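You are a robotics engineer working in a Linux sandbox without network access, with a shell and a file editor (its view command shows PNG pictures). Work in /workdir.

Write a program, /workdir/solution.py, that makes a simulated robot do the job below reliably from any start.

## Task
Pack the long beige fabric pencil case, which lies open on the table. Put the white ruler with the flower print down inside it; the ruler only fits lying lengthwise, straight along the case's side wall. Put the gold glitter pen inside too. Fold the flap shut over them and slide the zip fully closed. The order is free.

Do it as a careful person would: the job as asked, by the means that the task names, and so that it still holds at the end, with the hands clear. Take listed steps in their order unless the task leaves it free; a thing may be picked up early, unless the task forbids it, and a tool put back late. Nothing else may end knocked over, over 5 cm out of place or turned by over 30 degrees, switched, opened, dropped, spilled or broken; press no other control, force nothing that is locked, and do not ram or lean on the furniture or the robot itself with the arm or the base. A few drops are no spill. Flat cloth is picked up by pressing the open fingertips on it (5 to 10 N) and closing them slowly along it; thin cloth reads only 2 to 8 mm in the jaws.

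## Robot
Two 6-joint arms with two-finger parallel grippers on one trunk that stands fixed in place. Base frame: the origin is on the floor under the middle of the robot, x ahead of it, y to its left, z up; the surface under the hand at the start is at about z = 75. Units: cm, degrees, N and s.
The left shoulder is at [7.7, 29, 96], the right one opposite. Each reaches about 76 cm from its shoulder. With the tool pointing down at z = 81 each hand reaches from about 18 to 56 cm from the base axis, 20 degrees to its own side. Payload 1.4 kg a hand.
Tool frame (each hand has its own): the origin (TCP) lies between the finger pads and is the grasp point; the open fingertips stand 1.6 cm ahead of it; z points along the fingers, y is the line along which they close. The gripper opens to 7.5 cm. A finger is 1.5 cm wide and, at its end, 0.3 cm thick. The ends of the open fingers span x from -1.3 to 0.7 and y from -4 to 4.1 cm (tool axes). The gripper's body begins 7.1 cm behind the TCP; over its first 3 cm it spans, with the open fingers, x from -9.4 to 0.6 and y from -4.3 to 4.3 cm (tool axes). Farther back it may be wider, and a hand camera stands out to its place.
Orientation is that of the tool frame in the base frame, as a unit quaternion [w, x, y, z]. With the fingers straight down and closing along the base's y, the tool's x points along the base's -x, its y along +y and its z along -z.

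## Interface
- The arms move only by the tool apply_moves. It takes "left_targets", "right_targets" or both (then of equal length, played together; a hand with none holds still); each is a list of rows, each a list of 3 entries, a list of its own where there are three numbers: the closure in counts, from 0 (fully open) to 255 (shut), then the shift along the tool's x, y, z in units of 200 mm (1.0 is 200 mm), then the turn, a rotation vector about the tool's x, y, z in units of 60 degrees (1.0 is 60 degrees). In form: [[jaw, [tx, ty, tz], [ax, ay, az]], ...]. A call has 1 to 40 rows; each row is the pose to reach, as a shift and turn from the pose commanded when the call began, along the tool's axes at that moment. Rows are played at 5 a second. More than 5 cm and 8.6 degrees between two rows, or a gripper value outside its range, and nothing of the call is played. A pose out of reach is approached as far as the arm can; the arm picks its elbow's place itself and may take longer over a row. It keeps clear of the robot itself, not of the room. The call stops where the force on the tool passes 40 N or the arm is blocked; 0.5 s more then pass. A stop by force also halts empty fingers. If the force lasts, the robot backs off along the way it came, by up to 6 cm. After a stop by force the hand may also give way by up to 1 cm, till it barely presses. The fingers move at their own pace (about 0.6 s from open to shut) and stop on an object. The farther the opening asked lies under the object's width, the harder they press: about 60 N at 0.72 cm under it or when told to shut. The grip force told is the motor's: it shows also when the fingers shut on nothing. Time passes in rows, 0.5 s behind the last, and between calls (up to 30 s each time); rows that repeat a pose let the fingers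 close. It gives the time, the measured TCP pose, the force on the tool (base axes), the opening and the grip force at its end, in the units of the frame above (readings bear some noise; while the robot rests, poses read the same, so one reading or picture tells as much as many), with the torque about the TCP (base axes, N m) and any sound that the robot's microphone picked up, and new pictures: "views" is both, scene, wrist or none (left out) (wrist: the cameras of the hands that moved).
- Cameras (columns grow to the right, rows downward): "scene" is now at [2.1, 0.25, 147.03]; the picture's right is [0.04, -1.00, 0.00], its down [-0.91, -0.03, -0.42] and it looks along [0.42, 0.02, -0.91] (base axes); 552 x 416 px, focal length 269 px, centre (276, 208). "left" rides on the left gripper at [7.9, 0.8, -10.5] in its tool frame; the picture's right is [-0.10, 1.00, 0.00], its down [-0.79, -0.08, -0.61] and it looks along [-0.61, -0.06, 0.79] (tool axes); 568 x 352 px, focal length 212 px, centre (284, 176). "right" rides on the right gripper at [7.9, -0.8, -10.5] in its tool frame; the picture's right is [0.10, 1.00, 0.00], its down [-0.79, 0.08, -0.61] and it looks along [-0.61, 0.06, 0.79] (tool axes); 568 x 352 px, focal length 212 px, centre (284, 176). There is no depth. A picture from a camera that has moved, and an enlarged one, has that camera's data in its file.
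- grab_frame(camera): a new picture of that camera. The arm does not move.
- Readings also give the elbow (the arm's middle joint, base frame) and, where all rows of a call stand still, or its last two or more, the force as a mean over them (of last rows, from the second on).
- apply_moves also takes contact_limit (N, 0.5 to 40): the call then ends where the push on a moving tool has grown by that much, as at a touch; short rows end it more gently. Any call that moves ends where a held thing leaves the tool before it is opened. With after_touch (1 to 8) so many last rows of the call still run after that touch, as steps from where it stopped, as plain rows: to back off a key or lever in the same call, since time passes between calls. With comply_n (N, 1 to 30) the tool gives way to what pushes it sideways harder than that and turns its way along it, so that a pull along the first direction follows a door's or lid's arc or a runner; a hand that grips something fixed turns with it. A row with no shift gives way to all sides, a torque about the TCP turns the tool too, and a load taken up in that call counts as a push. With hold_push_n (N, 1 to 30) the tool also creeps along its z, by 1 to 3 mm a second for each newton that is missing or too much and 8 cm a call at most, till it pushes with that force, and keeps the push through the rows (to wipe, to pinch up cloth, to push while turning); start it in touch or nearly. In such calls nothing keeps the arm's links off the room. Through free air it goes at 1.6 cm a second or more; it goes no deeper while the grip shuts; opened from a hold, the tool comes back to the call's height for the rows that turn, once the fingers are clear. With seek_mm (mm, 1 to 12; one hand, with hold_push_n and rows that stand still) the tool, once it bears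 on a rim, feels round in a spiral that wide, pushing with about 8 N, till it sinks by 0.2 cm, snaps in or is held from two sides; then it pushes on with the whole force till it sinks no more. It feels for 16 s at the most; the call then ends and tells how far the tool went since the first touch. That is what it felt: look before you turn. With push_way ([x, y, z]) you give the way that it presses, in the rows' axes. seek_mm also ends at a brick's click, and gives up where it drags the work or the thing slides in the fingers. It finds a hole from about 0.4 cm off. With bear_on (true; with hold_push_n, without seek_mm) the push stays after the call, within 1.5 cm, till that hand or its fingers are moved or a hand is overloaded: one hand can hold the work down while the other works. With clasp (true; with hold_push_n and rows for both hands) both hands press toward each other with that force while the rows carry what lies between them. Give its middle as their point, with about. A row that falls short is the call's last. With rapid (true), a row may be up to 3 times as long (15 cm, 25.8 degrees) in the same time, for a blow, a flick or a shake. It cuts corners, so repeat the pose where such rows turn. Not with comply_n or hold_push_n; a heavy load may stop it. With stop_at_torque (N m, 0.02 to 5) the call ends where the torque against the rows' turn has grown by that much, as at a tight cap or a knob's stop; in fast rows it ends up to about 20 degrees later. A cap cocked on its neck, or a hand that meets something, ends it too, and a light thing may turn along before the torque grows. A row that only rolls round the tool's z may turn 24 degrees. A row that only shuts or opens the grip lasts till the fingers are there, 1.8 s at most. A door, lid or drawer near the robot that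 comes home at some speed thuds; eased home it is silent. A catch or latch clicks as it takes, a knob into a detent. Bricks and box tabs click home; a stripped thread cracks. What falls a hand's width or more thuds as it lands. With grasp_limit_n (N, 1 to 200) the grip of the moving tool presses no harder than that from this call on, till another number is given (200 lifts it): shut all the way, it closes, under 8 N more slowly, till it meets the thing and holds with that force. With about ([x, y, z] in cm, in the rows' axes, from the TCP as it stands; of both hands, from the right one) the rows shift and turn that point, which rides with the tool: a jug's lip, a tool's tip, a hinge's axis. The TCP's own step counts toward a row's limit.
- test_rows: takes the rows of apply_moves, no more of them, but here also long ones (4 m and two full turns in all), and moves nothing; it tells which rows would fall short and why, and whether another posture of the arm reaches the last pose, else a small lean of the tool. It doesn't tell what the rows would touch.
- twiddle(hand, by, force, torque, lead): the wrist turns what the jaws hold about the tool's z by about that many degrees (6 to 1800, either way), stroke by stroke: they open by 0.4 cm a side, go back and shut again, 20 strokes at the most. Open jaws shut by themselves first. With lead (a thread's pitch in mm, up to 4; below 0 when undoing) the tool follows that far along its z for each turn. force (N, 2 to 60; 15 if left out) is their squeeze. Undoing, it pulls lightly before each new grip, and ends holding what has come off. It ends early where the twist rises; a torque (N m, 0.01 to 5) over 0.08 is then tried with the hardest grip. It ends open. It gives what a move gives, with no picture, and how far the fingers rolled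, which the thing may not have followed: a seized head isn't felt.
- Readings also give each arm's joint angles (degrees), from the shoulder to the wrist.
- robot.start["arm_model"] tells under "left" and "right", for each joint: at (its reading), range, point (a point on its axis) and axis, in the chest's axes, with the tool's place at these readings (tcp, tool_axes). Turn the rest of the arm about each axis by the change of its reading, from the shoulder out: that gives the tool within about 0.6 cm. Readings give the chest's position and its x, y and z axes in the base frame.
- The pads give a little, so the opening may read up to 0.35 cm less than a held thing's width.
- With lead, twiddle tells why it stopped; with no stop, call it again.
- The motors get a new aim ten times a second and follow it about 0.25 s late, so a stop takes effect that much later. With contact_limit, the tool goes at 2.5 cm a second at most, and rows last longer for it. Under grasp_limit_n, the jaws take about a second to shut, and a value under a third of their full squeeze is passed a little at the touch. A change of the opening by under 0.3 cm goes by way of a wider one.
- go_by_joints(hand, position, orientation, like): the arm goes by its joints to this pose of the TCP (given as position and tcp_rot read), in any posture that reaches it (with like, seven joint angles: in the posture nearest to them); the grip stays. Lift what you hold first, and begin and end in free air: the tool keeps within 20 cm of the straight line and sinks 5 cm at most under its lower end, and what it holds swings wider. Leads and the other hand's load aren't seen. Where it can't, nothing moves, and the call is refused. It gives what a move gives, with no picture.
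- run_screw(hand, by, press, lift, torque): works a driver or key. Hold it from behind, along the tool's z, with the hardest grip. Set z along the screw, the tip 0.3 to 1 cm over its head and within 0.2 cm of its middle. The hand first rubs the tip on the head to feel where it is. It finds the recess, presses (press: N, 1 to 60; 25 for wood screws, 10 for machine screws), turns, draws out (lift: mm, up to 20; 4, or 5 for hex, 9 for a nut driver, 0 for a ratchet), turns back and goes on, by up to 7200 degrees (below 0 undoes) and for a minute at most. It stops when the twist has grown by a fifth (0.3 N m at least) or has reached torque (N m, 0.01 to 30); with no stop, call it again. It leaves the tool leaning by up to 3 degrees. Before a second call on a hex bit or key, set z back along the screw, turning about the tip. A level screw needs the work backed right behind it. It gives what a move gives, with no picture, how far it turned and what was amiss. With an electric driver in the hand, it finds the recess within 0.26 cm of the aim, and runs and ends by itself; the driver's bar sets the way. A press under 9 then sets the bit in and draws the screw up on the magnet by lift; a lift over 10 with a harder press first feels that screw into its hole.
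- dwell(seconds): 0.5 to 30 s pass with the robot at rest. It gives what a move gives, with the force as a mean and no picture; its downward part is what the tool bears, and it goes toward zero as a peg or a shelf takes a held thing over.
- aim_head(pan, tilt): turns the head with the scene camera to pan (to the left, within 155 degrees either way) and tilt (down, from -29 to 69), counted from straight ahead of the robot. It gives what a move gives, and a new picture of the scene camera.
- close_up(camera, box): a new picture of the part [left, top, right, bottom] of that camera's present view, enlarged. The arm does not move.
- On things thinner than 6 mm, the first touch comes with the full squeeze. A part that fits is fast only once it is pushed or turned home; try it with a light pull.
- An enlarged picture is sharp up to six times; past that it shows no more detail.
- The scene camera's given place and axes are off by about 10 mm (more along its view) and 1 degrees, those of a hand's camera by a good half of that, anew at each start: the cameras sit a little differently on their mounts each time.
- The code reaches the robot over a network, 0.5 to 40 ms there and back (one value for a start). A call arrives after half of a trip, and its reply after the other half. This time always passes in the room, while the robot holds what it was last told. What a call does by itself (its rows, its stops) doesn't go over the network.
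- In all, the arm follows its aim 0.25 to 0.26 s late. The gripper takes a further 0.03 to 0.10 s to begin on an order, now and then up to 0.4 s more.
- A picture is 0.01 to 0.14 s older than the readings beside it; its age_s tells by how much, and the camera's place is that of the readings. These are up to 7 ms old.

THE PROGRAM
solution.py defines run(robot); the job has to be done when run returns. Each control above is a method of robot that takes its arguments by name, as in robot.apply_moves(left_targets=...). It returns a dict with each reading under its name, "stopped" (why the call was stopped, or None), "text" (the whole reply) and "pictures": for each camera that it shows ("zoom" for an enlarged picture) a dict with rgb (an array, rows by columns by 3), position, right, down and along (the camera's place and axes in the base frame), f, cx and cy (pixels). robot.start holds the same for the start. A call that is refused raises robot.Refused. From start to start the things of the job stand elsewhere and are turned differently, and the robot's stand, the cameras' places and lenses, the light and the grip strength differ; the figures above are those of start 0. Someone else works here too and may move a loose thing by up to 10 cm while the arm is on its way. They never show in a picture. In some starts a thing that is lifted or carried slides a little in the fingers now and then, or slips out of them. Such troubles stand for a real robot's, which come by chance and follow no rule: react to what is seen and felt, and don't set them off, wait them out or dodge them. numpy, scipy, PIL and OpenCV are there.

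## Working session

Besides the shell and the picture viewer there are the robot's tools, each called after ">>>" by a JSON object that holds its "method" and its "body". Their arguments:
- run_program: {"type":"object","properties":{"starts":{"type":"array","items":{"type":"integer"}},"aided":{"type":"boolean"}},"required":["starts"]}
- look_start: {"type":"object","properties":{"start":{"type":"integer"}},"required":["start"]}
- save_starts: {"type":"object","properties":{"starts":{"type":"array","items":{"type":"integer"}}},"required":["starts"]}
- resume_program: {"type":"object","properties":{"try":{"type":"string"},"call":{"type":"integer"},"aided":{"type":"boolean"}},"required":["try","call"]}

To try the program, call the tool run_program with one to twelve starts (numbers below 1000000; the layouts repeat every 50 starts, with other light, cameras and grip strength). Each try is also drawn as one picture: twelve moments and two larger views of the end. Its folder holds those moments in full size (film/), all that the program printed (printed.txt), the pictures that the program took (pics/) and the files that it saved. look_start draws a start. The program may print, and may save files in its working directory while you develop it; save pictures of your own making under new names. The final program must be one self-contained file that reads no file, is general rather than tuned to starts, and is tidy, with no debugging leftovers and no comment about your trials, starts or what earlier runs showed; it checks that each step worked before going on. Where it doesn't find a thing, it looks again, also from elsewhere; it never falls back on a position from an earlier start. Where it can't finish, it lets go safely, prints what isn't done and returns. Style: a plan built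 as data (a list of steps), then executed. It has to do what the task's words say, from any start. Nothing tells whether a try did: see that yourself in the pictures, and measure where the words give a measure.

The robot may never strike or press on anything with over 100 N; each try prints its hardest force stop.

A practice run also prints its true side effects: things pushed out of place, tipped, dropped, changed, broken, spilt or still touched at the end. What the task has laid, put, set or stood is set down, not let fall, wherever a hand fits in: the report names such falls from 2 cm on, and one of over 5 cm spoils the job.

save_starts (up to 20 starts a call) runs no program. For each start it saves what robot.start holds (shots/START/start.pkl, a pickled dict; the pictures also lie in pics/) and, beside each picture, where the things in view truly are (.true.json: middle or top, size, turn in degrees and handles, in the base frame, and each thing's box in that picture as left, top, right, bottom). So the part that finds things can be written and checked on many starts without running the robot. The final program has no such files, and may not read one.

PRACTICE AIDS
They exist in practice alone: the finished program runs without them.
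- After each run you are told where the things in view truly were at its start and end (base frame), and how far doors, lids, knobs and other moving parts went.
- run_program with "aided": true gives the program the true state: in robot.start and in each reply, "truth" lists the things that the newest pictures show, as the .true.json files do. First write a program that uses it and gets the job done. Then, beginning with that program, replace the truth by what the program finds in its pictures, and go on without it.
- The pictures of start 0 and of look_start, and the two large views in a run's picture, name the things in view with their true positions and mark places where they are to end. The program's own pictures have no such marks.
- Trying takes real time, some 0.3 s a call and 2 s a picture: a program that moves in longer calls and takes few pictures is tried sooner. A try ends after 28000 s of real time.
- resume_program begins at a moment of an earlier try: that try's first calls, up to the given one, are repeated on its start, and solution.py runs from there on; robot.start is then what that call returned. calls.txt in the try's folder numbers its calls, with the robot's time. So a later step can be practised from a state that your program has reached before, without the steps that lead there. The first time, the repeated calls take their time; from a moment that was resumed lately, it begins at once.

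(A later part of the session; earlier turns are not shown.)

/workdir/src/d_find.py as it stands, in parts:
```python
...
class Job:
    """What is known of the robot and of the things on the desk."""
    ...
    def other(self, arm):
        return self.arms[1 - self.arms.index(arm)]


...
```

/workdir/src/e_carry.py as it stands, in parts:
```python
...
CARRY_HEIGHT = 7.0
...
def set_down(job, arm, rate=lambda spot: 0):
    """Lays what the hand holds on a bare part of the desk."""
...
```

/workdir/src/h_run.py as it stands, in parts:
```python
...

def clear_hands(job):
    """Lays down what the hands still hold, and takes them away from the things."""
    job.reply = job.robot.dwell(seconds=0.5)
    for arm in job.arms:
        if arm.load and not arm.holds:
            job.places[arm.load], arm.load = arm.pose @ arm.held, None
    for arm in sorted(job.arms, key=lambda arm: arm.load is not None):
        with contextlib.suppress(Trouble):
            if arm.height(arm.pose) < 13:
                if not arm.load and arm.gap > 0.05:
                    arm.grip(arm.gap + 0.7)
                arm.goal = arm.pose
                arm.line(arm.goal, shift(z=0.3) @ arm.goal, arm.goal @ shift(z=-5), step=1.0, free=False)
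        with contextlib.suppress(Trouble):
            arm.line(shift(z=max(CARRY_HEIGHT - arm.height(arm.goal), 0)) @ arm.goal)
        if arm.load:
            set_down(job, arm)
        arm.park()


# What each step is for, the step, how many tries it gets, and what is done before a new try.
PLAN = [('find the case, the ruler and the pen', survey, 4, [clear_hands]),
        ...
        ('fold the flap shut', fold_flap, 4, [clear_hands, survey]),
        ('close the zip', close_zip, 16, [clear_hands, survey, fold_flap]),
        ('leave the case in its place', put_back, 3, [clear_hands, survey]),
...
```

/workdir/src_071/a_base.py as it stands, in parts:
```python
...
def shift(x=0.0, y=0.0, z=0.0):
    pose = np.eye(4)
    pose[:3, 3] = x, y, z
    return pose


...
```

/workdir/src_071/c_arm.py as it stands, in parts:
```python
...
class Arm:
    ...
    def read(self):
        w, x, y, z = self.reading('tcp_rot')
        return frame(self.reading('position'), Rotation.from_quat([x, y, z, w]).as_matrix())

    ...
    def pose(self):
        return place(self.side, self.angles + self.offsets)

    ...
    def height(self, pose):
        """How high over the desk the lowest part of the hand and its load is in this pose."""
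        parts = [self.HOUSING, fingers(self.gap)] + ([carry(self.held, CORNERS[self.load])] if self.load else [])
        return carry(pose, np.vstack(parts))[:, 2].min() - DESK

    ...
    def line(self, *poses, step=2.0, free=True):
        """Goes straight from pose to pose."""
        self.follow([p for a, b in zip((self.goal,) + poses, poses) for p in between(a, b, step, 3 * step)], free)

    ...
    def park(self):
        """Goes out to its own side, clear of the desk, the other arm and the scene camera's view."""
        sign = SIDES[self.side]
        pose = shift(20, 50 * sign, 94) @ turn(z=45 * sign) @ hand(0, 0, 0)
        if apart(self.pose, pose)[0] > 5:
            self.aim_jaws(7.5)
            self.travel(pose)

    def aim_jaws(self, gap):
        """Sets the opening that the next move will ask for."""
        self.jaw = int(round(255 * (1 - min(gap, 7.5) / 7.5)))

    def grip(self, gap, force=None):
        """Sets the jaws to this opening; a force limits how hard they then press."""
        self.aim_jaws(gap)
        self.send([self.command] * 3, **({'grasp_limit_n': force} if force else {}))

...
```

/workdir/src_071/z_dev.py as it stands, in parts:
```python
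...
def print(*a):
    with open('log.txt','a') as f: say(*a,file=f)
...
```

```bash
cd /workdir; python - <<'E'
from PIL import Image, ImageDraw
d='runs/073_start1637/pics/'
n=['197_right','218_right','219_zoom','223_left','230_right','243_scene','244_zoom','249_left','264_left']
m=Image.new('RGB',(568*3,352*3))
for i,k in enumerate(n):
    im=Image.open(d+k+'.png').convert('RGB'); im.thumbnail((568,352)); ImageDraw.Draw(im).text((4,4),k,fill=(255,0,0)); m.paste(im,(568*(i%3),352*(i//3)))
m.save('f.png')
E
sed -n '1315,1537p' solution.py; sed -n '/^class Arm/,/^class Job/p' solution.py | sed -n '1,260p' | grep -n "stopped short" -B28 -A12
```

```text
NIB, PAD = [0.45, 0, TIP], [-0.05, 0, 1.05]  # the fingertips' foremost point and their middle, in the tool's frame
ZIP_OPEN, ZIP_SHUT = -7.45, 8.55  # the slider's middle along the case
STRETCHES = [(-3.0, 0), (0.5, 25), (3.5, 25), (ZIP_SHUT + 0.4, 50)]  # where a draw may end, each with its merit
PRESS, HOLD, DRAW, TUG = np.array([(0, 0, -8), (0, 0, -13), (2.5, 0, 0), (6, 0, 0)])  # forces in the case's axes
# Stances of a hand over a spot of the case, each after its cost.
UPRIGHT = [(abs(pitch) / 2 + abs(lean), turn(x=lean) @ turn(z=flip) @ hand(NIB[0], 0, 0, pitch))
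           for flip in (0, 180) for pitch in range(-30, 41, 10) for lean in range(-16, 17, 8)]
PINCHING = [(cost, shift(x=-carry(stance, PAD)[0]) @ stance) for cost, stance in UPRIGHT]
LEANING = [((x * x + y * y) / 200, turn(x, y) @ turn(z=z) @ hand(0, 0, 0))
           for x in range(-56, 57, 14) for y in range(-56, 57, 14) for z in range(0, 360, 20) if np.hypot(x, y) < 60]


class Station:
    """A hand, and a way to hold it, for work with some force at some spots on the case."""

    def __init__(self, job, arm, cost, stance, spots, force):
        self.job, self.arm, self.stance = job, arm, stance
        self.poses = [self.at(*spot) for spot in spots]
        self.rating = arm.ease(self.poses) - cost
        if self.rating > -np.inf:
            pose, force = self.poses[-1], job.places['case'][:3, :3] @ force
            _, excess = arm.give(pose, force)
            self.rating = min(self.rating, arm.ease([arm.strained(pose, force)]) - cost) - 18 * (excess - 1)

    def at(self, x, y, z):
        """The tool's pose that puts the lowest point of its fingertips at this spot of the case."""
        return self.job.places['case'] @ shift(x, y, z) @ self.stance

    def spot(self):
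        """Where on the case the fingertips are."""
        return carry(inv(self.job.places['case']) @ self.arm.pose, NIB)

    def go_over(self, x, y):
        """Brings the open hand over this spot and looks at the case. Returns the view and the case's shape."""
        self.arm.aim_jaws(7.5)
        self.arm.travel(self.at(x, y, 8.5))
        return sight(self.job, self.arm, 'case', 2)

    def touch(self, gap, way, depth=0.5):
        """Brings the fingertips, this far apart, along the way to the case's top, until they touch it."""
        self.arm.grip(gap, 30)
        self.arm.settle(self.at(*way[0]))
        self.arm.line(*(self.at(*spot) for spot in way[1:]), step=0.5, free=False)
        self.arm.press(depth, depth + 0.7)
        require(self.spot()[2] > 2.7, 'the fingers found no top to the case')

    def push(self, force, along=0):
        """Pushes with this force, given in the case's axes, and moves so far along the case."""
        axes = self.job.places['case'][:3, :3]
        self.arm.push(axes @ force, along * axes[:, 0])

    def bears(self):
        """Tells whether the fingertips press on the case, and not on the desk beside it."""
        return self.arm.reading('ft_force')[2] > 4 and self.spot()[2] > 1.8

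    def rise(self):
        self.arm.line(shift(z=DESK + 9 - self.arm.goal[2, 3]) @ self.arm.goal, step=1.0, free=False)


def stations(job, arms, stances, spots, force):
    """The stations that reach all these spots, and can push with the force at the last one."""
    every = (Station(job, arm, cost, stance, spots, force) for arm in arms for cost, stance in stances
             if carry(stance, Arm.HOUSING)[:, 2].min() > 0.5)
    return [station for station in every if station.rating > -np.inf]


def covered(view, case):
    """Tells whether the case's opening looks like the fabric on the other side of the zip."""
    band = prism(np.arange(-6, 6.1, 0.5), [(y, 3.95) for y in (0.8, 1.0, 1.2, 1.4)])
    fabric, opening = (np.log(sample(view.soft, view.project(carry(case, band * [1, y, 1]))) + 12) for y in (1, -1))
    return np.median(abs(fabric - opening).mean(1)) < 0.25


def expected_slider(job):
    """Places along the case between which the slider should be."""
    xs = [ZIP_OPEN] if job.slider is None else carry(inv(job.places['case']), job.slider)[:, 0]
    return np.clip(xs, ZIP_OPEN, ZIP_SHUT)


def fold_flap(job):
    """Sweeps the flap up by closing the fingers round the case, then presses it down, clear of the slider."""
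    job.shapes['case'], slider = SHAPES['case'], np.mean(expected_slider(job))
    x = np.copysign(max(4.5 - abs(slider), 0), -slider)
    found = stations(job, job.arms, UPRIGHT, [(0, -1, 1.2), (0, -1, 8.5), (x, -1, 4)], PRESS)
    require(found, 'the case is out of reach')
    station = max(found, key=lambda station: station.rating)
    arm, at = station.arm, station.at
    job.other(arm).park()
    station.go_over(0, -0.9)
    arm.settle(at(0, -0.9, 5.5))
    arm.line(at(0, -0.9, 1.5), step=1.0)
    for gap, y in ((6.8, -0.7), (6.1, -0.45), (5.4, -0.2), (5.4, 0)):
        arm.aim_jaws(gap)
        arm.line(at(0, y, 1.5), free=False)
    arm.grip(0, 10)
    arm.grip(6.5)
    arm.line(at(0, 0, 6), step=1.0)
    station.go_over(0, -0.9)
    station.touch(0, [(x, -1.7, 6), (x, -1.5, 4.6), (x, -0.8, 3.7)])
    station.push(PRESS)
    pressed = station.bears() and station.spot()[2] < 4.7
    station.rise()
    view, shape = station.go_over(0, -0.9)
    require(pressed and (shape is SHUT_CASE or covered(view, job.places['case'])), 'the flap is not shut')
    job.shapes['case'] = [SHUT_CASE]


def side_views(job):
    """Hands, with poses in which their cameras show the whole zip aslant from its side; the best come first."""
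    case, views = job.places['case'], {}
    for arm, (_, stance) in itertools.product(job.arms, LEANING):
        pose = case @ shift(z=4) @ stance @ shift(x=-1.5, z=-7.5)
        eye = (inv(case) @ pose @ arm.mount)[:3, 3] - [0, 0, 4]
        ends = carry(inv(pose @ arm.mount) @ case, [(-9.5, 0, 4.5), (9.5, 0, 4.5)])
        in_view = (abs(ends[:, :2] / ends[:, 2:] + [0, 0.45]) < [1.15, 0.27]).all()
        slant = np.degrees(np.arctan2(eye[1], eye[2]))
        if in_view and abs(abs(slant) - 43) < 10 and arm.height(pose) > 7.5:
            rating = arm.ease([pose]) - abs(abs(slant) - 43) - abs(eye[0] - 2) - apart(arm.pose, pose)[0] / 8
            views.setdefault((arm, slant > 0), []).append((rating, arm, pose))
    ranked = sorted(map(best, views.values()), key=lambda view: -view[0])
    return [(arm, pose) for rating, arm, pose in ranked if rating > -np.inf]


def slider_signs(view, case, xs):
    """How much the slider's tab stands out from the fabric, by its ends and its tint, if its middle is at these xs."""
    eye = carry(inv(case), view.pose[:3, 3]) - [0, 0, 4]

    def colours(xs):
        points = prism(xs, [(-eye[1] / eye[2] * up, 4.65) for up in np.arange(-0.3, 0.35, 0.1)])
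        return np.log(sample(view.soft, view.project(carry(case, points.reshape(len(xs), -1, 3)))) + 12)

    rear, front = (gaussian_filter(colours(xs + end), (2.8, 0, 0), order=(1, 0, 0)) for end in (-0.72, 0.72))
    overhangs = xs + 0.72 + (xs - eye[0]) * 0.65 / eye[2] > 8.8
    ends = np.where(overhangs, 0.4 * (rear * rear).mean((1, 2)), -(rear * front).mean((1, 2)))
    warmth = gaussian_filter(colours(xs - 0.35) @ [1, 0, -1], (4, 0))
    tint, skew = abs(warmth - np.median(warmth, 0)).mean(1), (eye[0] - 2) / 8
    return np.sqrt(np.sqrt(np.maximum(ends, 0)) * (tint + 0.02)) / (1 + skew ** 2)


def find_slider(job):
    """Where along the case the slider is. It looks from one side after the other until there is little doubt."""
    xs, signs = np.arange(-7.8, 8.8, 0.05), 0
    for arm, pose in side_views(job):
        job.other(arm).park()
        arm.aim_jaws(7.5)
        arm.travel(pose)
        try:
            view, _ = sight(job, arm, 'case', 5)
        except Trouble:
            continue
        case = job.places['case']
        view = arm.look(box_around(view, carry(case, prism((-9.5, 9.5), [(0, 4), (0, 5)])), 1.05, 95))
        expected = expected_slider(job)
        surprise = abs(xs - np.clip(xs, min(expected), max(expected)))
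        signs = signs + slider_signs(view, case, xs) * (1 + 1.5 * np.exp(-(surprise / 1.5) ** 2))
        x = xs[signs.argmax()]
        lead = signs.max() / (signs[abs(xs - x) > 1.8].max() + 0.005)
        if lead > 2.5:
            break
    require(np.any(signs), 'neither hand can get a view of the zip')
    require(lead > (1 if surprise[signs.argmax()] < 1 else 1.5), 'the slider is not seen')
    return x


def plan_stretch(job, start):
    """A station that draws the slider on from the start, and how far; and one that holds the case down, and where."""
    def drawers(arm, end):
        spots = [(start, 0, 8.5), (end, 0, 8.5), (start, 0, 4), (end + 0.5, 0, 4)]
        for station in stations(job, [arm], PINCHING, spots, TUG if end > ZIP_SHUT else DRAW):
            coming = [shift(-3, 9 * SIDES[arm.side], 2) @ pose for pose in station.poses[:2]]
            yield station, np.vstack([arm.balls(pose) for pose in station.poses + coming])

    def holders(arm, x):
        found = stations(job, [arm], LEANING, [(x, 0, 8.5), (x, 0, 3.5)], HOLD)
        return [(station, x, arm.balls(station.at(x, 0, 4))) for station in found]

    ways = []
    for arm in job.arms:
        holds = [hold for x in (-7.6, -4.5, 7.6) for hold in holders(job.other(arm), x)]
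        for end, merit in STRETCHES:
            for (drawer, a), (holder, x, b) in itertools.product(drawers(arm, end), holds):
                if end > min(start + 1.5, ZIP_SHUT) and not start - 4 < x < end + 4:
                    room = (cdist(a[:, :3], b[:, :3]) - a[:, 3:] - b[:, 3]).min()
                    if room > 0.5:
                        rating = merit + drawer.rating + 0.7 * holder.rating + 10 * min(room, 2.5)
                        ways.append((rating, drawer, end, holder, x))
    require(ways, 'the zip is out of reach')
    return best(ways)[1:]


def draw_slider(job, start):
    """One hand holds the case down; the other pinches the slider and draws it on. Tells if that was to its stop."""
    drawer, end, holder, hold = plan_stretch(job, start)
    arm = drawer.arm
    arm.park()
    holder.go_over(hold, 0)
    holder.touch(0, [(hold, 0, 5.3), (hold, 0, 3.7)])
    holder.push(HOLD)
    drawer.go_over(min(start + 4, end) if drawer.stance[0, 0] > 0 else start, 0)
    drawer.touch(2.0, [(start, 0, 5.3), (start, 0, 3.7)], 0.8)
    try:
        arm.grip(0)
    except Trouble:
        holder.push(HOLD)
    require(0.2 < arm.gap < 0.8, 'the fingers missed the slider')
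    offset = drawer.spot()[0] - start
    stages = [(DRAW, x) for x in np.linspace(start, end, int((end - start) / 3) + 2)[1:]]
    for force, x in stages + [(TUG, end)] * (end > ZIP_SHUT):
        require(holder.bears(), 'the case is not held down')
        slider = drawer.spot() - [offset, 0, 0]
        step = np.clip(x - slider[0], 0, 3.5)
        job.slider = carry(job.places['case'], [slider, slider + [step, 0, 0]])
        drawer.push(force, step)
        require(arm.gap > 0.2, 'the slider slipped out')
        job.slider = carry(job.places['case'], [drawer.spot() - [offset, 0, 0]])
    drawer.push(DRAW / 3)
    arm.grip(2.2)
    for station in (drawer, holder):
        station.rise()
        station.arm.park()
    return end > ZIP_SHUT


74-        return min(room, 20) - 25 * np.exp(-2 * np.square(unlike)).sum() if room >= 4 else -np.inf
75-
76-    def height(self, pose):
77-        """How high over the desk the lowest part of the hand and its load is in this pose."""
78-        parts = [self.HOUSING, fingers(self.gap)] + ([carry(self.held, CORNERS[self.load])] if self.load else [])
79-        return carry(pose, np.vstack(parts))[:, 2].min() - DESK
80-
81-    def balls(self, pose):
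82-        """Balls (x, y, z, radius) that enclose the hand and the forearm in this pose."""
83-        lower = carry(forearm(self.side, self.joints(pose)), np.outer([0, -6, -12, -18], UP))
84-        return np.r_[np.c_[carry(pose, self.BALLS[:, :3]), self.BALLS[:, 3]], np.c_[lower, np.full(4, 4.5)]]
85-
86-    def send(self, commands, **options):
87-        """Plays the commanded poses as rows."""
88-        for first in range(0, len(commands), 40):
89-            part = commands[first:first + 40]
90-            steps = [inv(self.command) @ pose for pose in part]
91-            rows = [[self.jaw, (step[:3, 3] / 20).tolist(), (rotation_vector(step) / 60).tolist()] for step in steps]
92-            reply = self.job.reply = self.robot.apply_moves(**{self.side + '_targets': rows}, **options)
93-            self.command = part[-1]
94-            if reply['stopped'] or 'out of reach' in reply['text']:
95-                for arm in self.job.arms if reply['stopped'] else [self]:
96-                    arm.forget_command()
97-                distance, angle = apart(self.read, commands[-1])
98-                if reply['stopped'] or distance > 2 or angle > 5:
99-                    self.goal, why = self.pose, reply['stopped'] or 'out of reach'
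100-                    if 'left the tool' not in why:
101-                        self.balked.append(commands[-1])
102:                    raise Trouble(f'the {self.side} arm stopped short: {why}')
103-
104-    def follow(self, path, free=True):
105-        """Follows the poses, leading each joint by its friction. In free air it learns what lag is left."""
106-        q, commands, last = self.angles, [], self.command
107-        for pose in path:
108-            before, q = q, self.joints(pose)
109-            self.slack = np.clip(self.slack + np.sign(q - before) * np.maximum(abs(q - before) - 0.06, 0) / 0.08, -1, 1)
110-            command = place(self.side, q + self.PLAY * self.slack + self.drift)
111-            commands += between(last, command, 4.8, 8.4)
112-            last = command
113-        self.goal = path[-1]
114-        self.send(commands)
```

View /workdir/f.png

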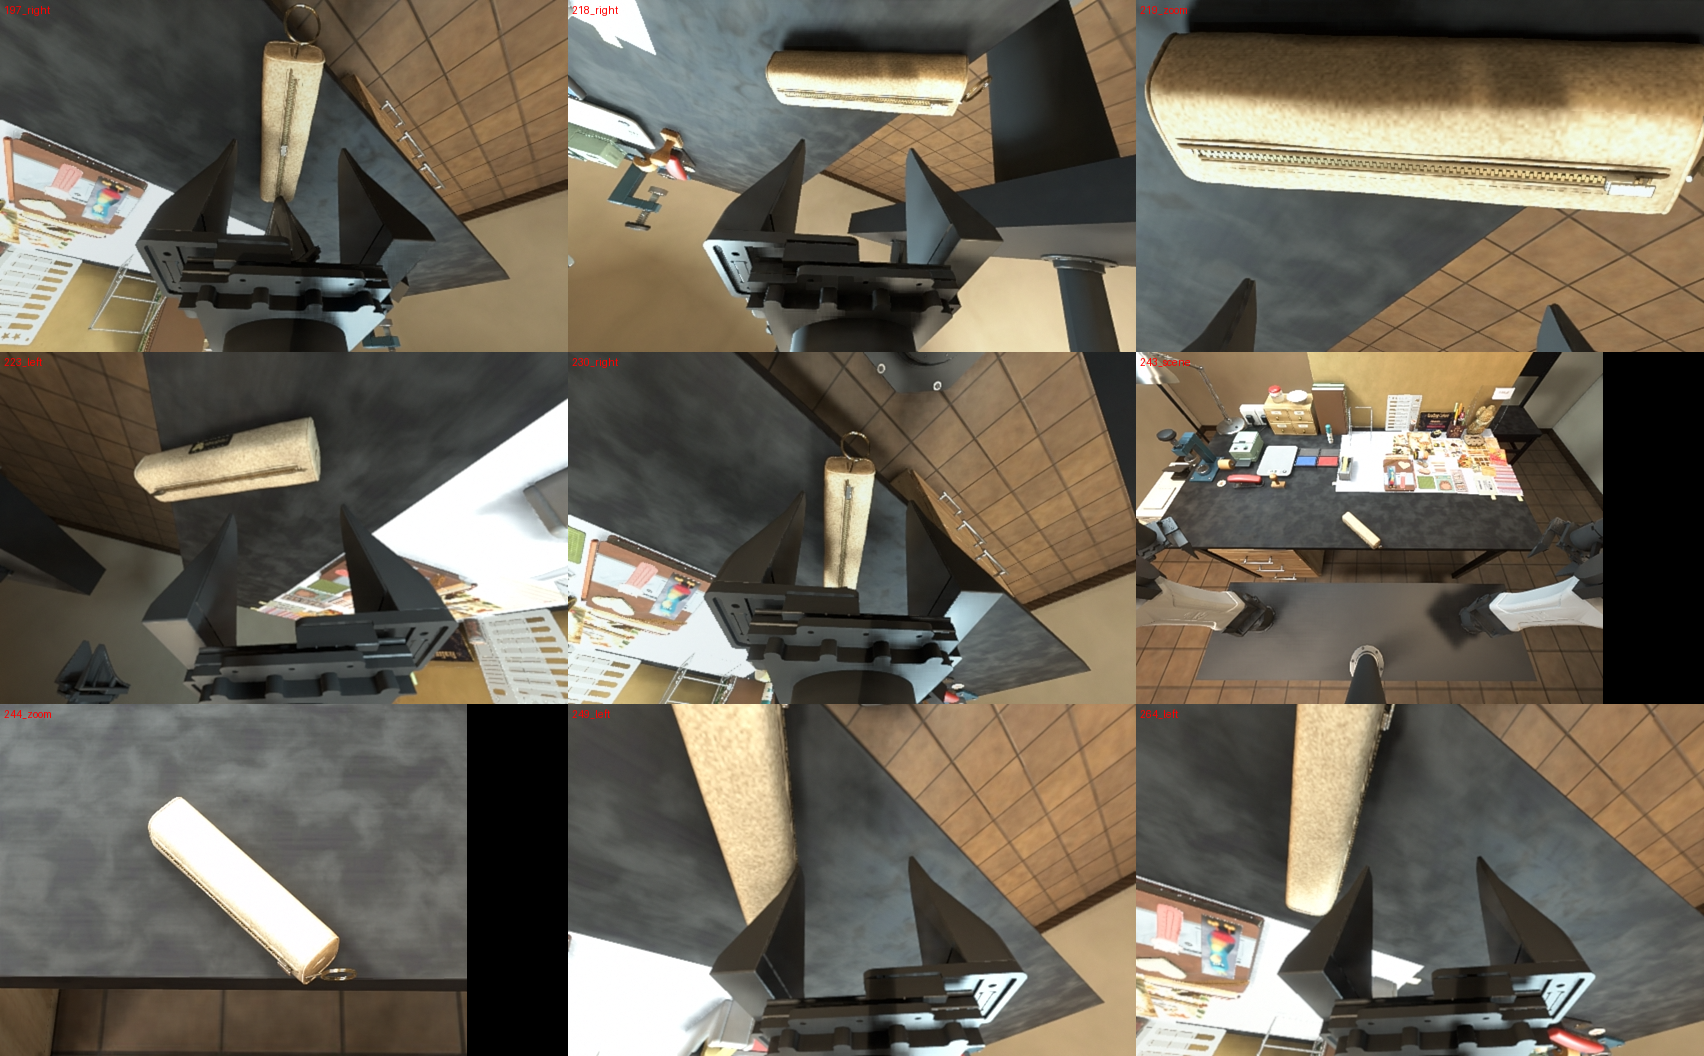

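```bash
cd /workdir; cat > solution.py <<'E'
import numpy as np
from scipy.spatial.transform import Rotation as R
def show(r):
    for s in ('left','right'):
        q=r[s+'_tcp_rot']; m=R.from_quat([*q[1:],q[0]]).as_matrix()
        print(s, r[s+'_position'], 'z', m[:,2].round(2), r[s+'_ft_force'], r[s+'_finger_gap'], r[s+'_joint angles'])
    print([str(t)[:150] for t in r.get('truth',[]) if 'case' in str(t)][:3])
def run(robot):
    r=robot.start; print(r['text'][:300]); show(r)
    robot.grab_frame(camera='right'); robot.grab_frame(camera='left')
    for s in ('left','right'):
        q=r[s+'_tcp_rot']; m=R.from_quat([*q[1:],q[0]]).as_matrix()
        r=robot.apply_moves(**{s+'_targets':[[255 if s=='left' else 187,(m.T@[0,0,k/20]).tolist(),[0,0,0]] for k in range(1,10)]},views='both')
        show(r)
E
grep -c "close the zip" runs/0[56]*/printed.txt runs/07*/printed.txt | grep -v ":[012]$"; grep -n "shift(z=-5)" src/*.py
```

```text
runs/052_start1326/printed.txt:6
runs/073_start1637/printed.txt:17
src/h_run.py:18:                arm.line(arm.goal, shift(z=0.3) @ arm.goal, arm.goal @ shift(z=-5), step=1.0, free=False)
```

>>> {"method": "resume_program", "body": {"try": "073_start1637", "call": 198, "aided": true}}

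```text
start 1637: the program ran to its end; ended at 350 s after 4 calls; force stops 0; side effects: pencil case flap is still touched; picture: runs/074_start1637/film.png
truly, at the start (base frame, cm): floral ruler middle [58.1, 26.3, 75.1], turned 25.0 degrees; pencil case top [40.5, 0.5, 75.3], turned -142.0 degrees; glitter pen middle [45.2, -22.2, 75.6], turned -5.0 degrees; pencil case flap middle [38.5, 3.0, 78.9], turned to 110.0 degrees (shut 0.0, open 110.0); key ring middle [31.5, -6.0, 76.9], turned to -0.2 degrees (shut -5.0, open 110.0); pencil case middle [40.5, 0.5, 77.0], turned -142.0 degrees; rubber stamp middle [65.0, 44.0, 78.9], turned -90.0 degrees; zebra bookmark middle [68.3, -17.2, 76.5], turned -90.0 degrees
truly, at the end (base frame, cm): pencil case top [40.0, 0.4, 75.3], turned -143.0 degrees; pencil case flap middle [39.3, 1.4, 78.7], turned to -0.0 degrees (shut 0.0, open 110.0); pencil case zip middle [34.2, -4.0, 79.5], slid to 1.07 (shut 0.0, open 16.0); pencil case middle [40.0, 0.4, 77.0], turned -143.0 degrees; key ring middle [31.1, -5.9, 76.8], turned to -3.8 degrees (shut -5.0, open 110.0); bird bookmark middle [70.2, -11.6, 76.5], turned -90.0 degrees; tape dispenser middle [76.0, 11.5, 78.6], turned -4.0 degrees; zebra bookmark middle [68.3, -17.2, 76.5], turned -90.0 degrees; wrapped notebook middle [72.4, -15.1, 75.8], turned -90.0 degrees; metal feather bookmark middle [79.6, -12.4, 76.6], turned -90.0 degrees; heart corner bookmark middle [78.1, -18.6, 76.6], turned -90.0 degrees; ink pad middle [85.0, 21.6, 75.8], turned -90.0 degrees; pencil middle [74.2, -23.4, 75.4], turned -180.0 degrees; wrapped craft mat middle [68.1, -28.9, 75.1], turned -91.0 degrees; highlighter cap middle [84.2, -10.6, 75.6], turned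 -90.0 degrees; highlighter cap middle [85.9, -10.7, 75.6], turned -90.0 degrees
truly, parts that move: pencil case flap turns from 0 (shut) to 110 (open) degrees: 110 at the start, -0 to 110 on the way, -0 at the end; key ring turns from -5 (shut) to 110 (open) degrees: -0.2 at the start, -3.8 to -0.2 on the way, -3.8 at the end; stapler arm turns from 0 (shut) to 9 (open) degrees: -0 at the start, -0 to -0 on the way, -0 at the end; top pedestal drawer slides from 0 (shut) to 455 (open) mm: 0 at the start, 0 to 0 on the way, 0 at the end; pencil case zip slides from 0 (shut) to 160 (open) mm: 10.7 at the start, 10.7 to 10.7 on the way, 10.7 at the end
t: 346.9
left_position: [46.13, 6.07, 80.4]
left_tcp_rot: [0.045, 0.554, 0.82, -0.137]
left_ft_force: [-1.0, -0.5, 16.0]
left_ft_torque: [-0.11, -0.05, -0.02]
left_finger_gap: 0.0
left_finger_force: 41.1
left_joint angles: [28.4, 56.4, 0.0, 60.8, 59.0, 73.9, -39.2]
left_elbow: [27.08, 18.51, 110.66]
left [46.13, 6.07, 80.4] z [-0.08 -0.27 -0.96] [-1.0, -0.5, 16.0] 0.0 [28.4, 56.4, 0.0, 60.8, 59.0, 73.9, -39.2]
right [33.28, -4.7, 83.64] z [-0.03 -0.01 -1.  ] [-3.4, -1.6, 1.3] 2.0 [41.8, 39.0, 0.0, 85.6, 56.8, 89.5, 6.6]
["{'name': 'pencil case', 'top': [40.1, 0.4, 75.3], 'size': [17.0, 3.8], 'yaw': -143.0}", "{'name': 'pencil case flap', 'centre': [39.3, 1.4, 78.7], 'handles': [[39.8, 0.8, 79.1]], 'moves': 'turns', 'axis': [-0.8, -0.6, 0.0], 'pivot': [38.7,", "{'name': 'pencil case', 'centre': [40.1, 0.4, 77.0], 'size': [18.4, 4.7, 4.0], 'yaw': -143.0, 'tilt': 0, 'foot_top_z': [75.0, 79.0]}"]
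left [46.15, 6.08, 80.43] z [-0.08 -0.27 -0.96] [-2.7, 1.3, 13.5] 0.0 [28.4, 56.6, 0.0, 60.5, 59.3, 73.9, -39.2]
right [33.29, -4.71, 83.63] z [-0.03 -0.01 -1.  ] [-2.4, -1.8, 0.9] 2.0 [41.8, 39.0, 0.0, 85.6, 56.8, 89.5, 6.6]
["{'name': 'pencil case', 'top': [40.1, 0.4, 75.3], 'size': [17.0, 3.8], 'yaw': -143.0}", "{'name': 'pencil case flap', 'centre': [39.3, 1.4, 78.7], 'handles': [[39.8, 0.8, 79.1]], 'moves': 'turns', 'axis': [-0.8, -0.6, 0.0], 'pivot': [38.7,", "{'name': 'pencil case zip', 'centre': [34.2, -4.0, 79.5], 'handles': [[33.9, -4.2, 79.6]], 'moves': 'slides', 'axis': [0.8, 0.6, 0.0], 'now': 1.07, 's"]
left [46.15, 6.09, 80.43] z [-0.08 -0.27 -0.96] [-2.8, 1.5, 14.0] 0.0 [28.4, 56.6, 0.0, 60.5, 59.3, 73.9, -39.2]
right [33.27, -4.78, 91.65] z [-0.04 -0.02 -1.  ] [-0.2, 0.3, -2.7] 2.0 [41.7, 35.7, 0.0, 72.5, 74.3, 89.5, 6.5]
["{'name': 'pencil case', 'top': [40.0, 0.4, 75.3], 'size': [17.0, 3.8], 'yaw': -143.0}", "{'name': 'pencil case flap', 'centre': [39.3, 1.4, 78.7], 'handles': [[39.8, 0.8, 79.1]], 'moves': 'turns', 'axis': [-0.8, -0.6, 0.0], 'pivot': [38.7,", "{'name': 'pencil case zip', 'centre': [34.2, -4.0, 79.5], 'handles': [[33.9, -4.2, 79.6]], 'moves': 'slides', 'axis': [0.8, 0.6, 0.0], 'now': 1.07, 's"]
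```

```bash
cd /workdir; cp solution.py diag.py; cp final_073.py solution.py
```

```text
(no output)
```

View /workdir/m.png

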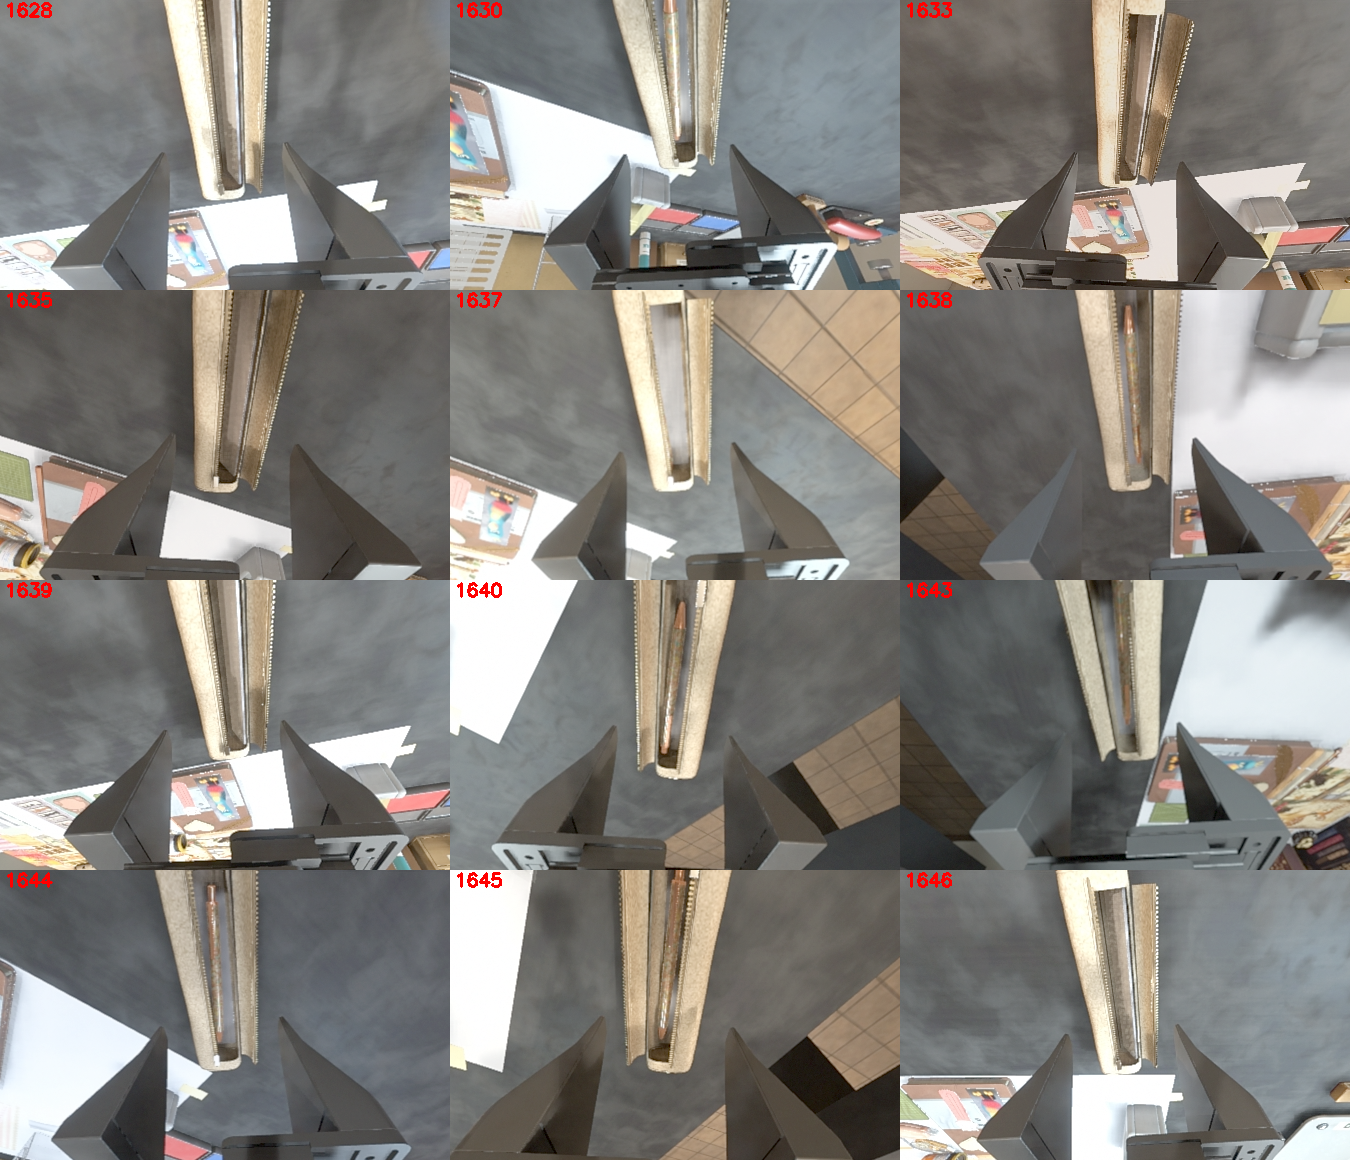

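```bash
cd /workdir; python - <<'E'
s=open('src/h_run.py').read()
a=s.index('def clear_hands'); b=s.index('# What each step')
s=s[:a]+'''def lift_off(arm):
    """Draws the hand back from what it touches and raises it. Tells whether it has come clear."""
    with contextlib.suppress(Trouble):
        if arm.height(arm.pose) < 13:
            if not arm.load and arm.gap > 0.05:
                arm.grip(arm.gap + 0.7)
            arm.goal = arm.pose
            arm.line(arm.goal, shift(z=0.3) @ arm.goal, arm.goal @ shift(z=-5), step=1.0, free=False)
    with contextlib.suppress(Trouble):
        arm.line(shift(z=max(CARRY_HEIGHT - arm.height(arm.goal), 0)) @ arm.goal)
    return arm.height(arm.pose) > 8


def clear_hands(job):
    """Lays down what the hands still hold, and takes them away. A hand that cannot rise waits for the other."""
    job.reply = job.robot.dwell(seconds=0.5)
    for arm in job.arms:
        if arm.load and not arm.holds:
            job.places[arm.load], arm.load = arm.pose @ arm.held, None
    arms = sorted(job.arms, key=lambda arm: (arm.load is not None, -arm.height(arm.pose)))
    for arm in arms if lift_off(arms[0]) else arms[::-1]:
        lift_off(arm)
        if arm.load:
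            set_down(job, arm)
        arm.park()


'''+s[b:]
s=s.replace("close_zip, 16,","close_zip, 10,")
open('src/h_run.py','w').write(s)
E
python build.py final; python tidy.py; awk 'length>120' solution.py; cp solution.py final_075.py; grep -n "robot.start\|^CARRY_HEIGHT" solution.py; ls shots | head -3
cat >> solution.py <<'E'


def run(robot):
    robot.start.setdefault('pictures', {})
    for camera in ('scene', 'left', 'right'):
        robot.start['pictures'].update(robot.grab_frame(camera=camera)['pictures'])
    job = Job(robot)
    for arm in job.arms:
        arm.aim_jaws(arm.gap)
    clear_hands(job)
    print([arm.pose[:3, 3] for arm in job.arms])
E
```

```text
used once: ['run']
undefined: set()
637:        self.robot, self.reply = robot, robot.start
978:CARRY_HEIGHT = 7.0
0
1
10
```

>>> {"method": "resume_program", "body": {"try": "073_start1637", "call": 198, "aided": true}}

```text
start 1637: the program ran to its end; ended at 366 s after 14 calls; force stops 0; side effects: none; picture: runs/075_start1637/film.png
truly, at the start (base frame, cm): floral ruler middle [58.1, 26.3, 75.1], turned 25.0 degrees; pencil case top [40.5, 0.5, 75.3], turned -142.0 degrees; glitter pen middle [45.2, -22.2, 75.6], turned -5.0 degrees; pencil case flap middle [38.5, 3.0, 78.9], turned to 110.0 degrees (shut 0.0, open 110.0); key ring middle [31.5, -6.0, 76.9], turned to -0.2 degrees (shut -5.0, open 110.0); pencil case middle [40.5, 0.5, 77.0], turned -142.0 degrees; rubber stamp middle [65.0, 44.0, 78.9], turned -90.0 degrees; zebra bookmark middle [68.3, -17.2, 76.5], turned -90.0 degrees
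truly, at the end (base frame, cm): pencil case top [40.1, 0.4, 75.3], turned -143.0 degrees; pencil case flap middle [39.3, 1.4, 78.7], turned to -0.0 degrees (shut 0.0, open 110.0); pencil case zip middle [34.2, -4.1, 79.5], slid to 1.07 (shut 0.0, open 16.0)
truly, parts that move: pencil case flap turns from 0 (shut) to 110 (open) degrees: 110 at the start, -0 to 110 on the way, -0 at the end; key ring turns from -5 (shut) to 110 (open) degrees: -0.2 at the start, -4.4 to -0.2 on the way, -4.4 at the end; pencil case zip slides from 0 (shut) to 160 (open) mm: 10.7 at the start, 10.7 to 10.7 on the way, 10.7 at the end
[array([20.05, 50.47, 96.71]), array([ 20.12, -49.99,  95.43])]
```

```bash
cd /workdir; cp final_075.py solution.py
```

```text
(no output)
```

View /workdir/m2.png

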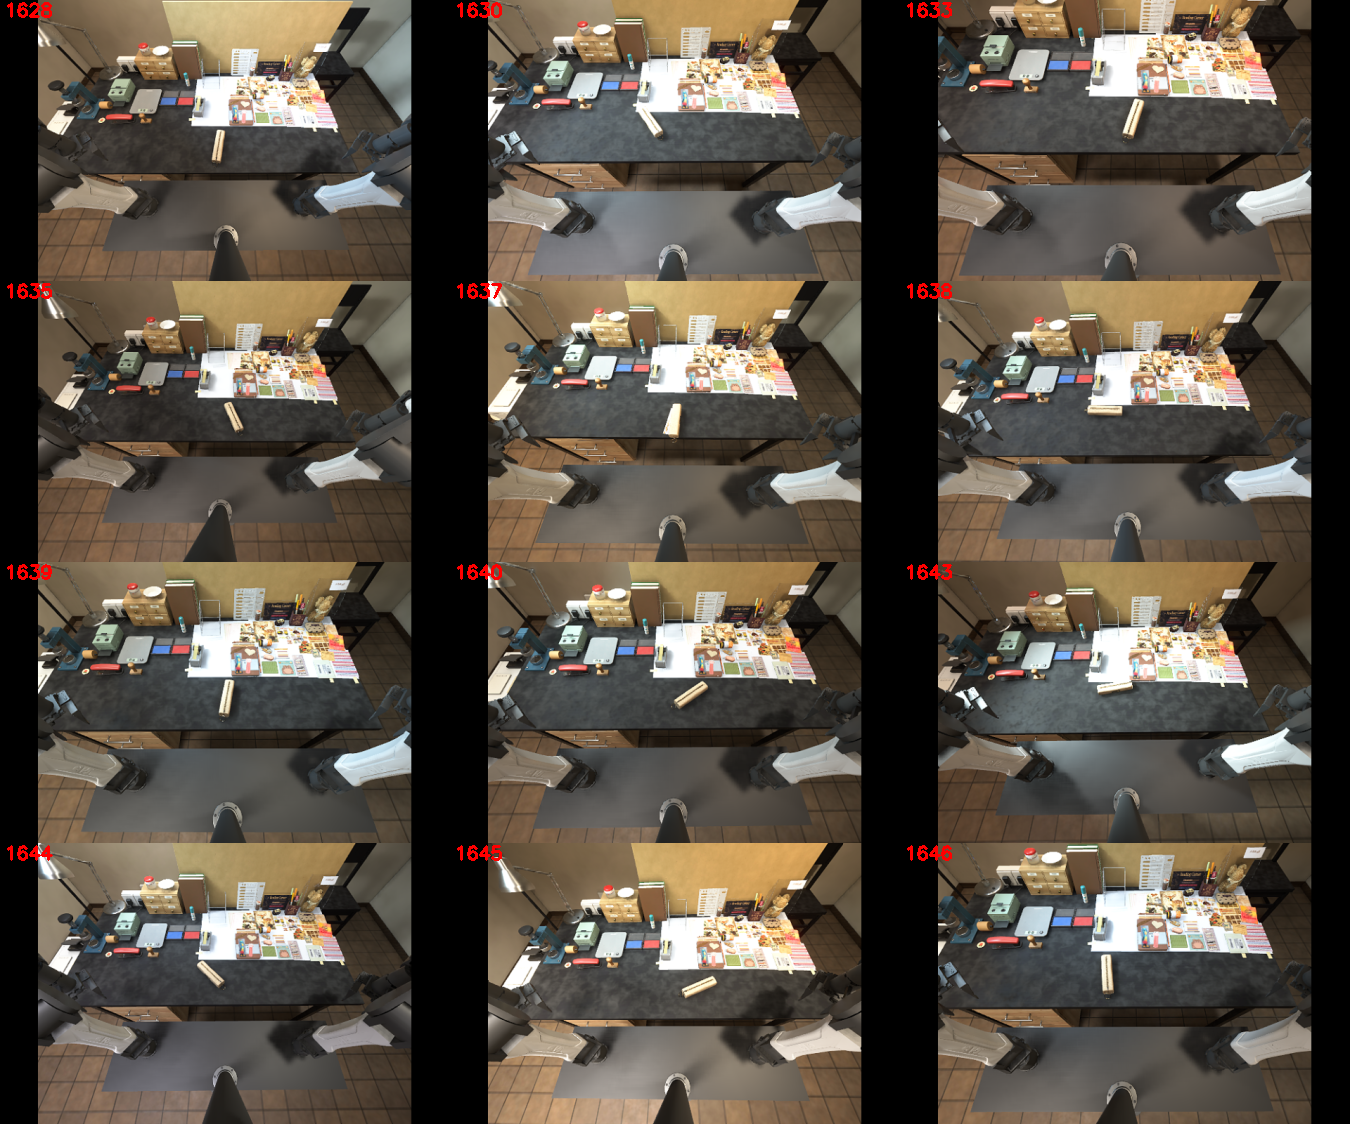

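```bash
cd /workdir; python - <<'E'
s=open('src/h_run.py').read()
s=s.replace("return arm.height(arm.pose) > 8","return arm.height(arm.pose) > CARRY_HEIGHT - 1.5")
s=s.replace("""    for arm in arms if lift_off(arms[0]) else arms[::-1]:
        lift_off(arm)
""","""    for count, arm in enumerate(arms):
        if not lift_off(arm) and count == 0:
            arms.append(arm)
            continue
""")
open('src/h_run.py','w').write(s)
E
python build.py final; python tidy.py; awk 'length>120' solution.py; grep -c DEV solution.py; cp solution.py final_076.py; diff final_073.py solution.py
```

```text
used once: ['run']
undefined: set()
0
1575a1576,1588
> def lift_off(arm):
>     """Draws the hand back from what it touches and raises it. Tells whether it has come clear."""
>     with contextlib.suppress(Trouble):
>         if arm.height(arm.pose) < 13:
>             if not arm.load and arm.gap > 0.05:
>                 arm.grip(arm.gap + 0.7)
>             arm.goal = arm.pose
>             arm.line(arm.goal, shift(z=0.3) @ arm.goal, arm.goal @ shift(z=-5), step=1.0, free=False)
>     with contextlib.suppress(Trouble):
>         arm.line(shift(z=max(CARRY_HEIGHT - arm.height(arm.goal), 0)) @ arm.goal)
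>     return arm.height(arm.pose) > CARRY_HEIGHT - 1.5
> 
> 
1577c1590
<     """Lays down what the hands still hold, and takes them away from the things."""
---
>     """Lays down what the hands still hold, and takes them away. A hand that cannot rise waits for the other."""
1582,1590c1595,1599
<     for arm in sorted(job.arms, key=lambda arm: arm.load is not None):
<         with contextlib.suppress(Trouble):
<             if arm.height(arm.pose) < 13:
<                 if not arm.load and arm.gap > 0.05:
<                     arm.grip(arm.gap + 0.7)
<                 arm.goal = arm.pose
<                 arm.line(arm.goal, shift(z=0.3) @ arm.goal, arm.goal @ shift(z=-5), step=1.0, free=False)
<         with contextlib.suppress(Trouble):
<             arm.line(shift(z=max(CARRY_HEIGHT - arm.height(arm.goal), 0)) @ arm.goal)
---
>     arms = sorted(job.arms, key=lambda arm: (arm.load is not None, -arm.height(arm.pose)))
>     for count, arm in enumerate(arms):
>         if not lift_off(arm) and count == 0:
>             arms.append(arm)
>             continue
1602c1611
<         ('close the zip', close_zip, 16, [clear_hands, survey, fold_flap]),
---
>         ('close the zip', close_zip, 10, [clear_hands, survey, fold_flap]),
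```

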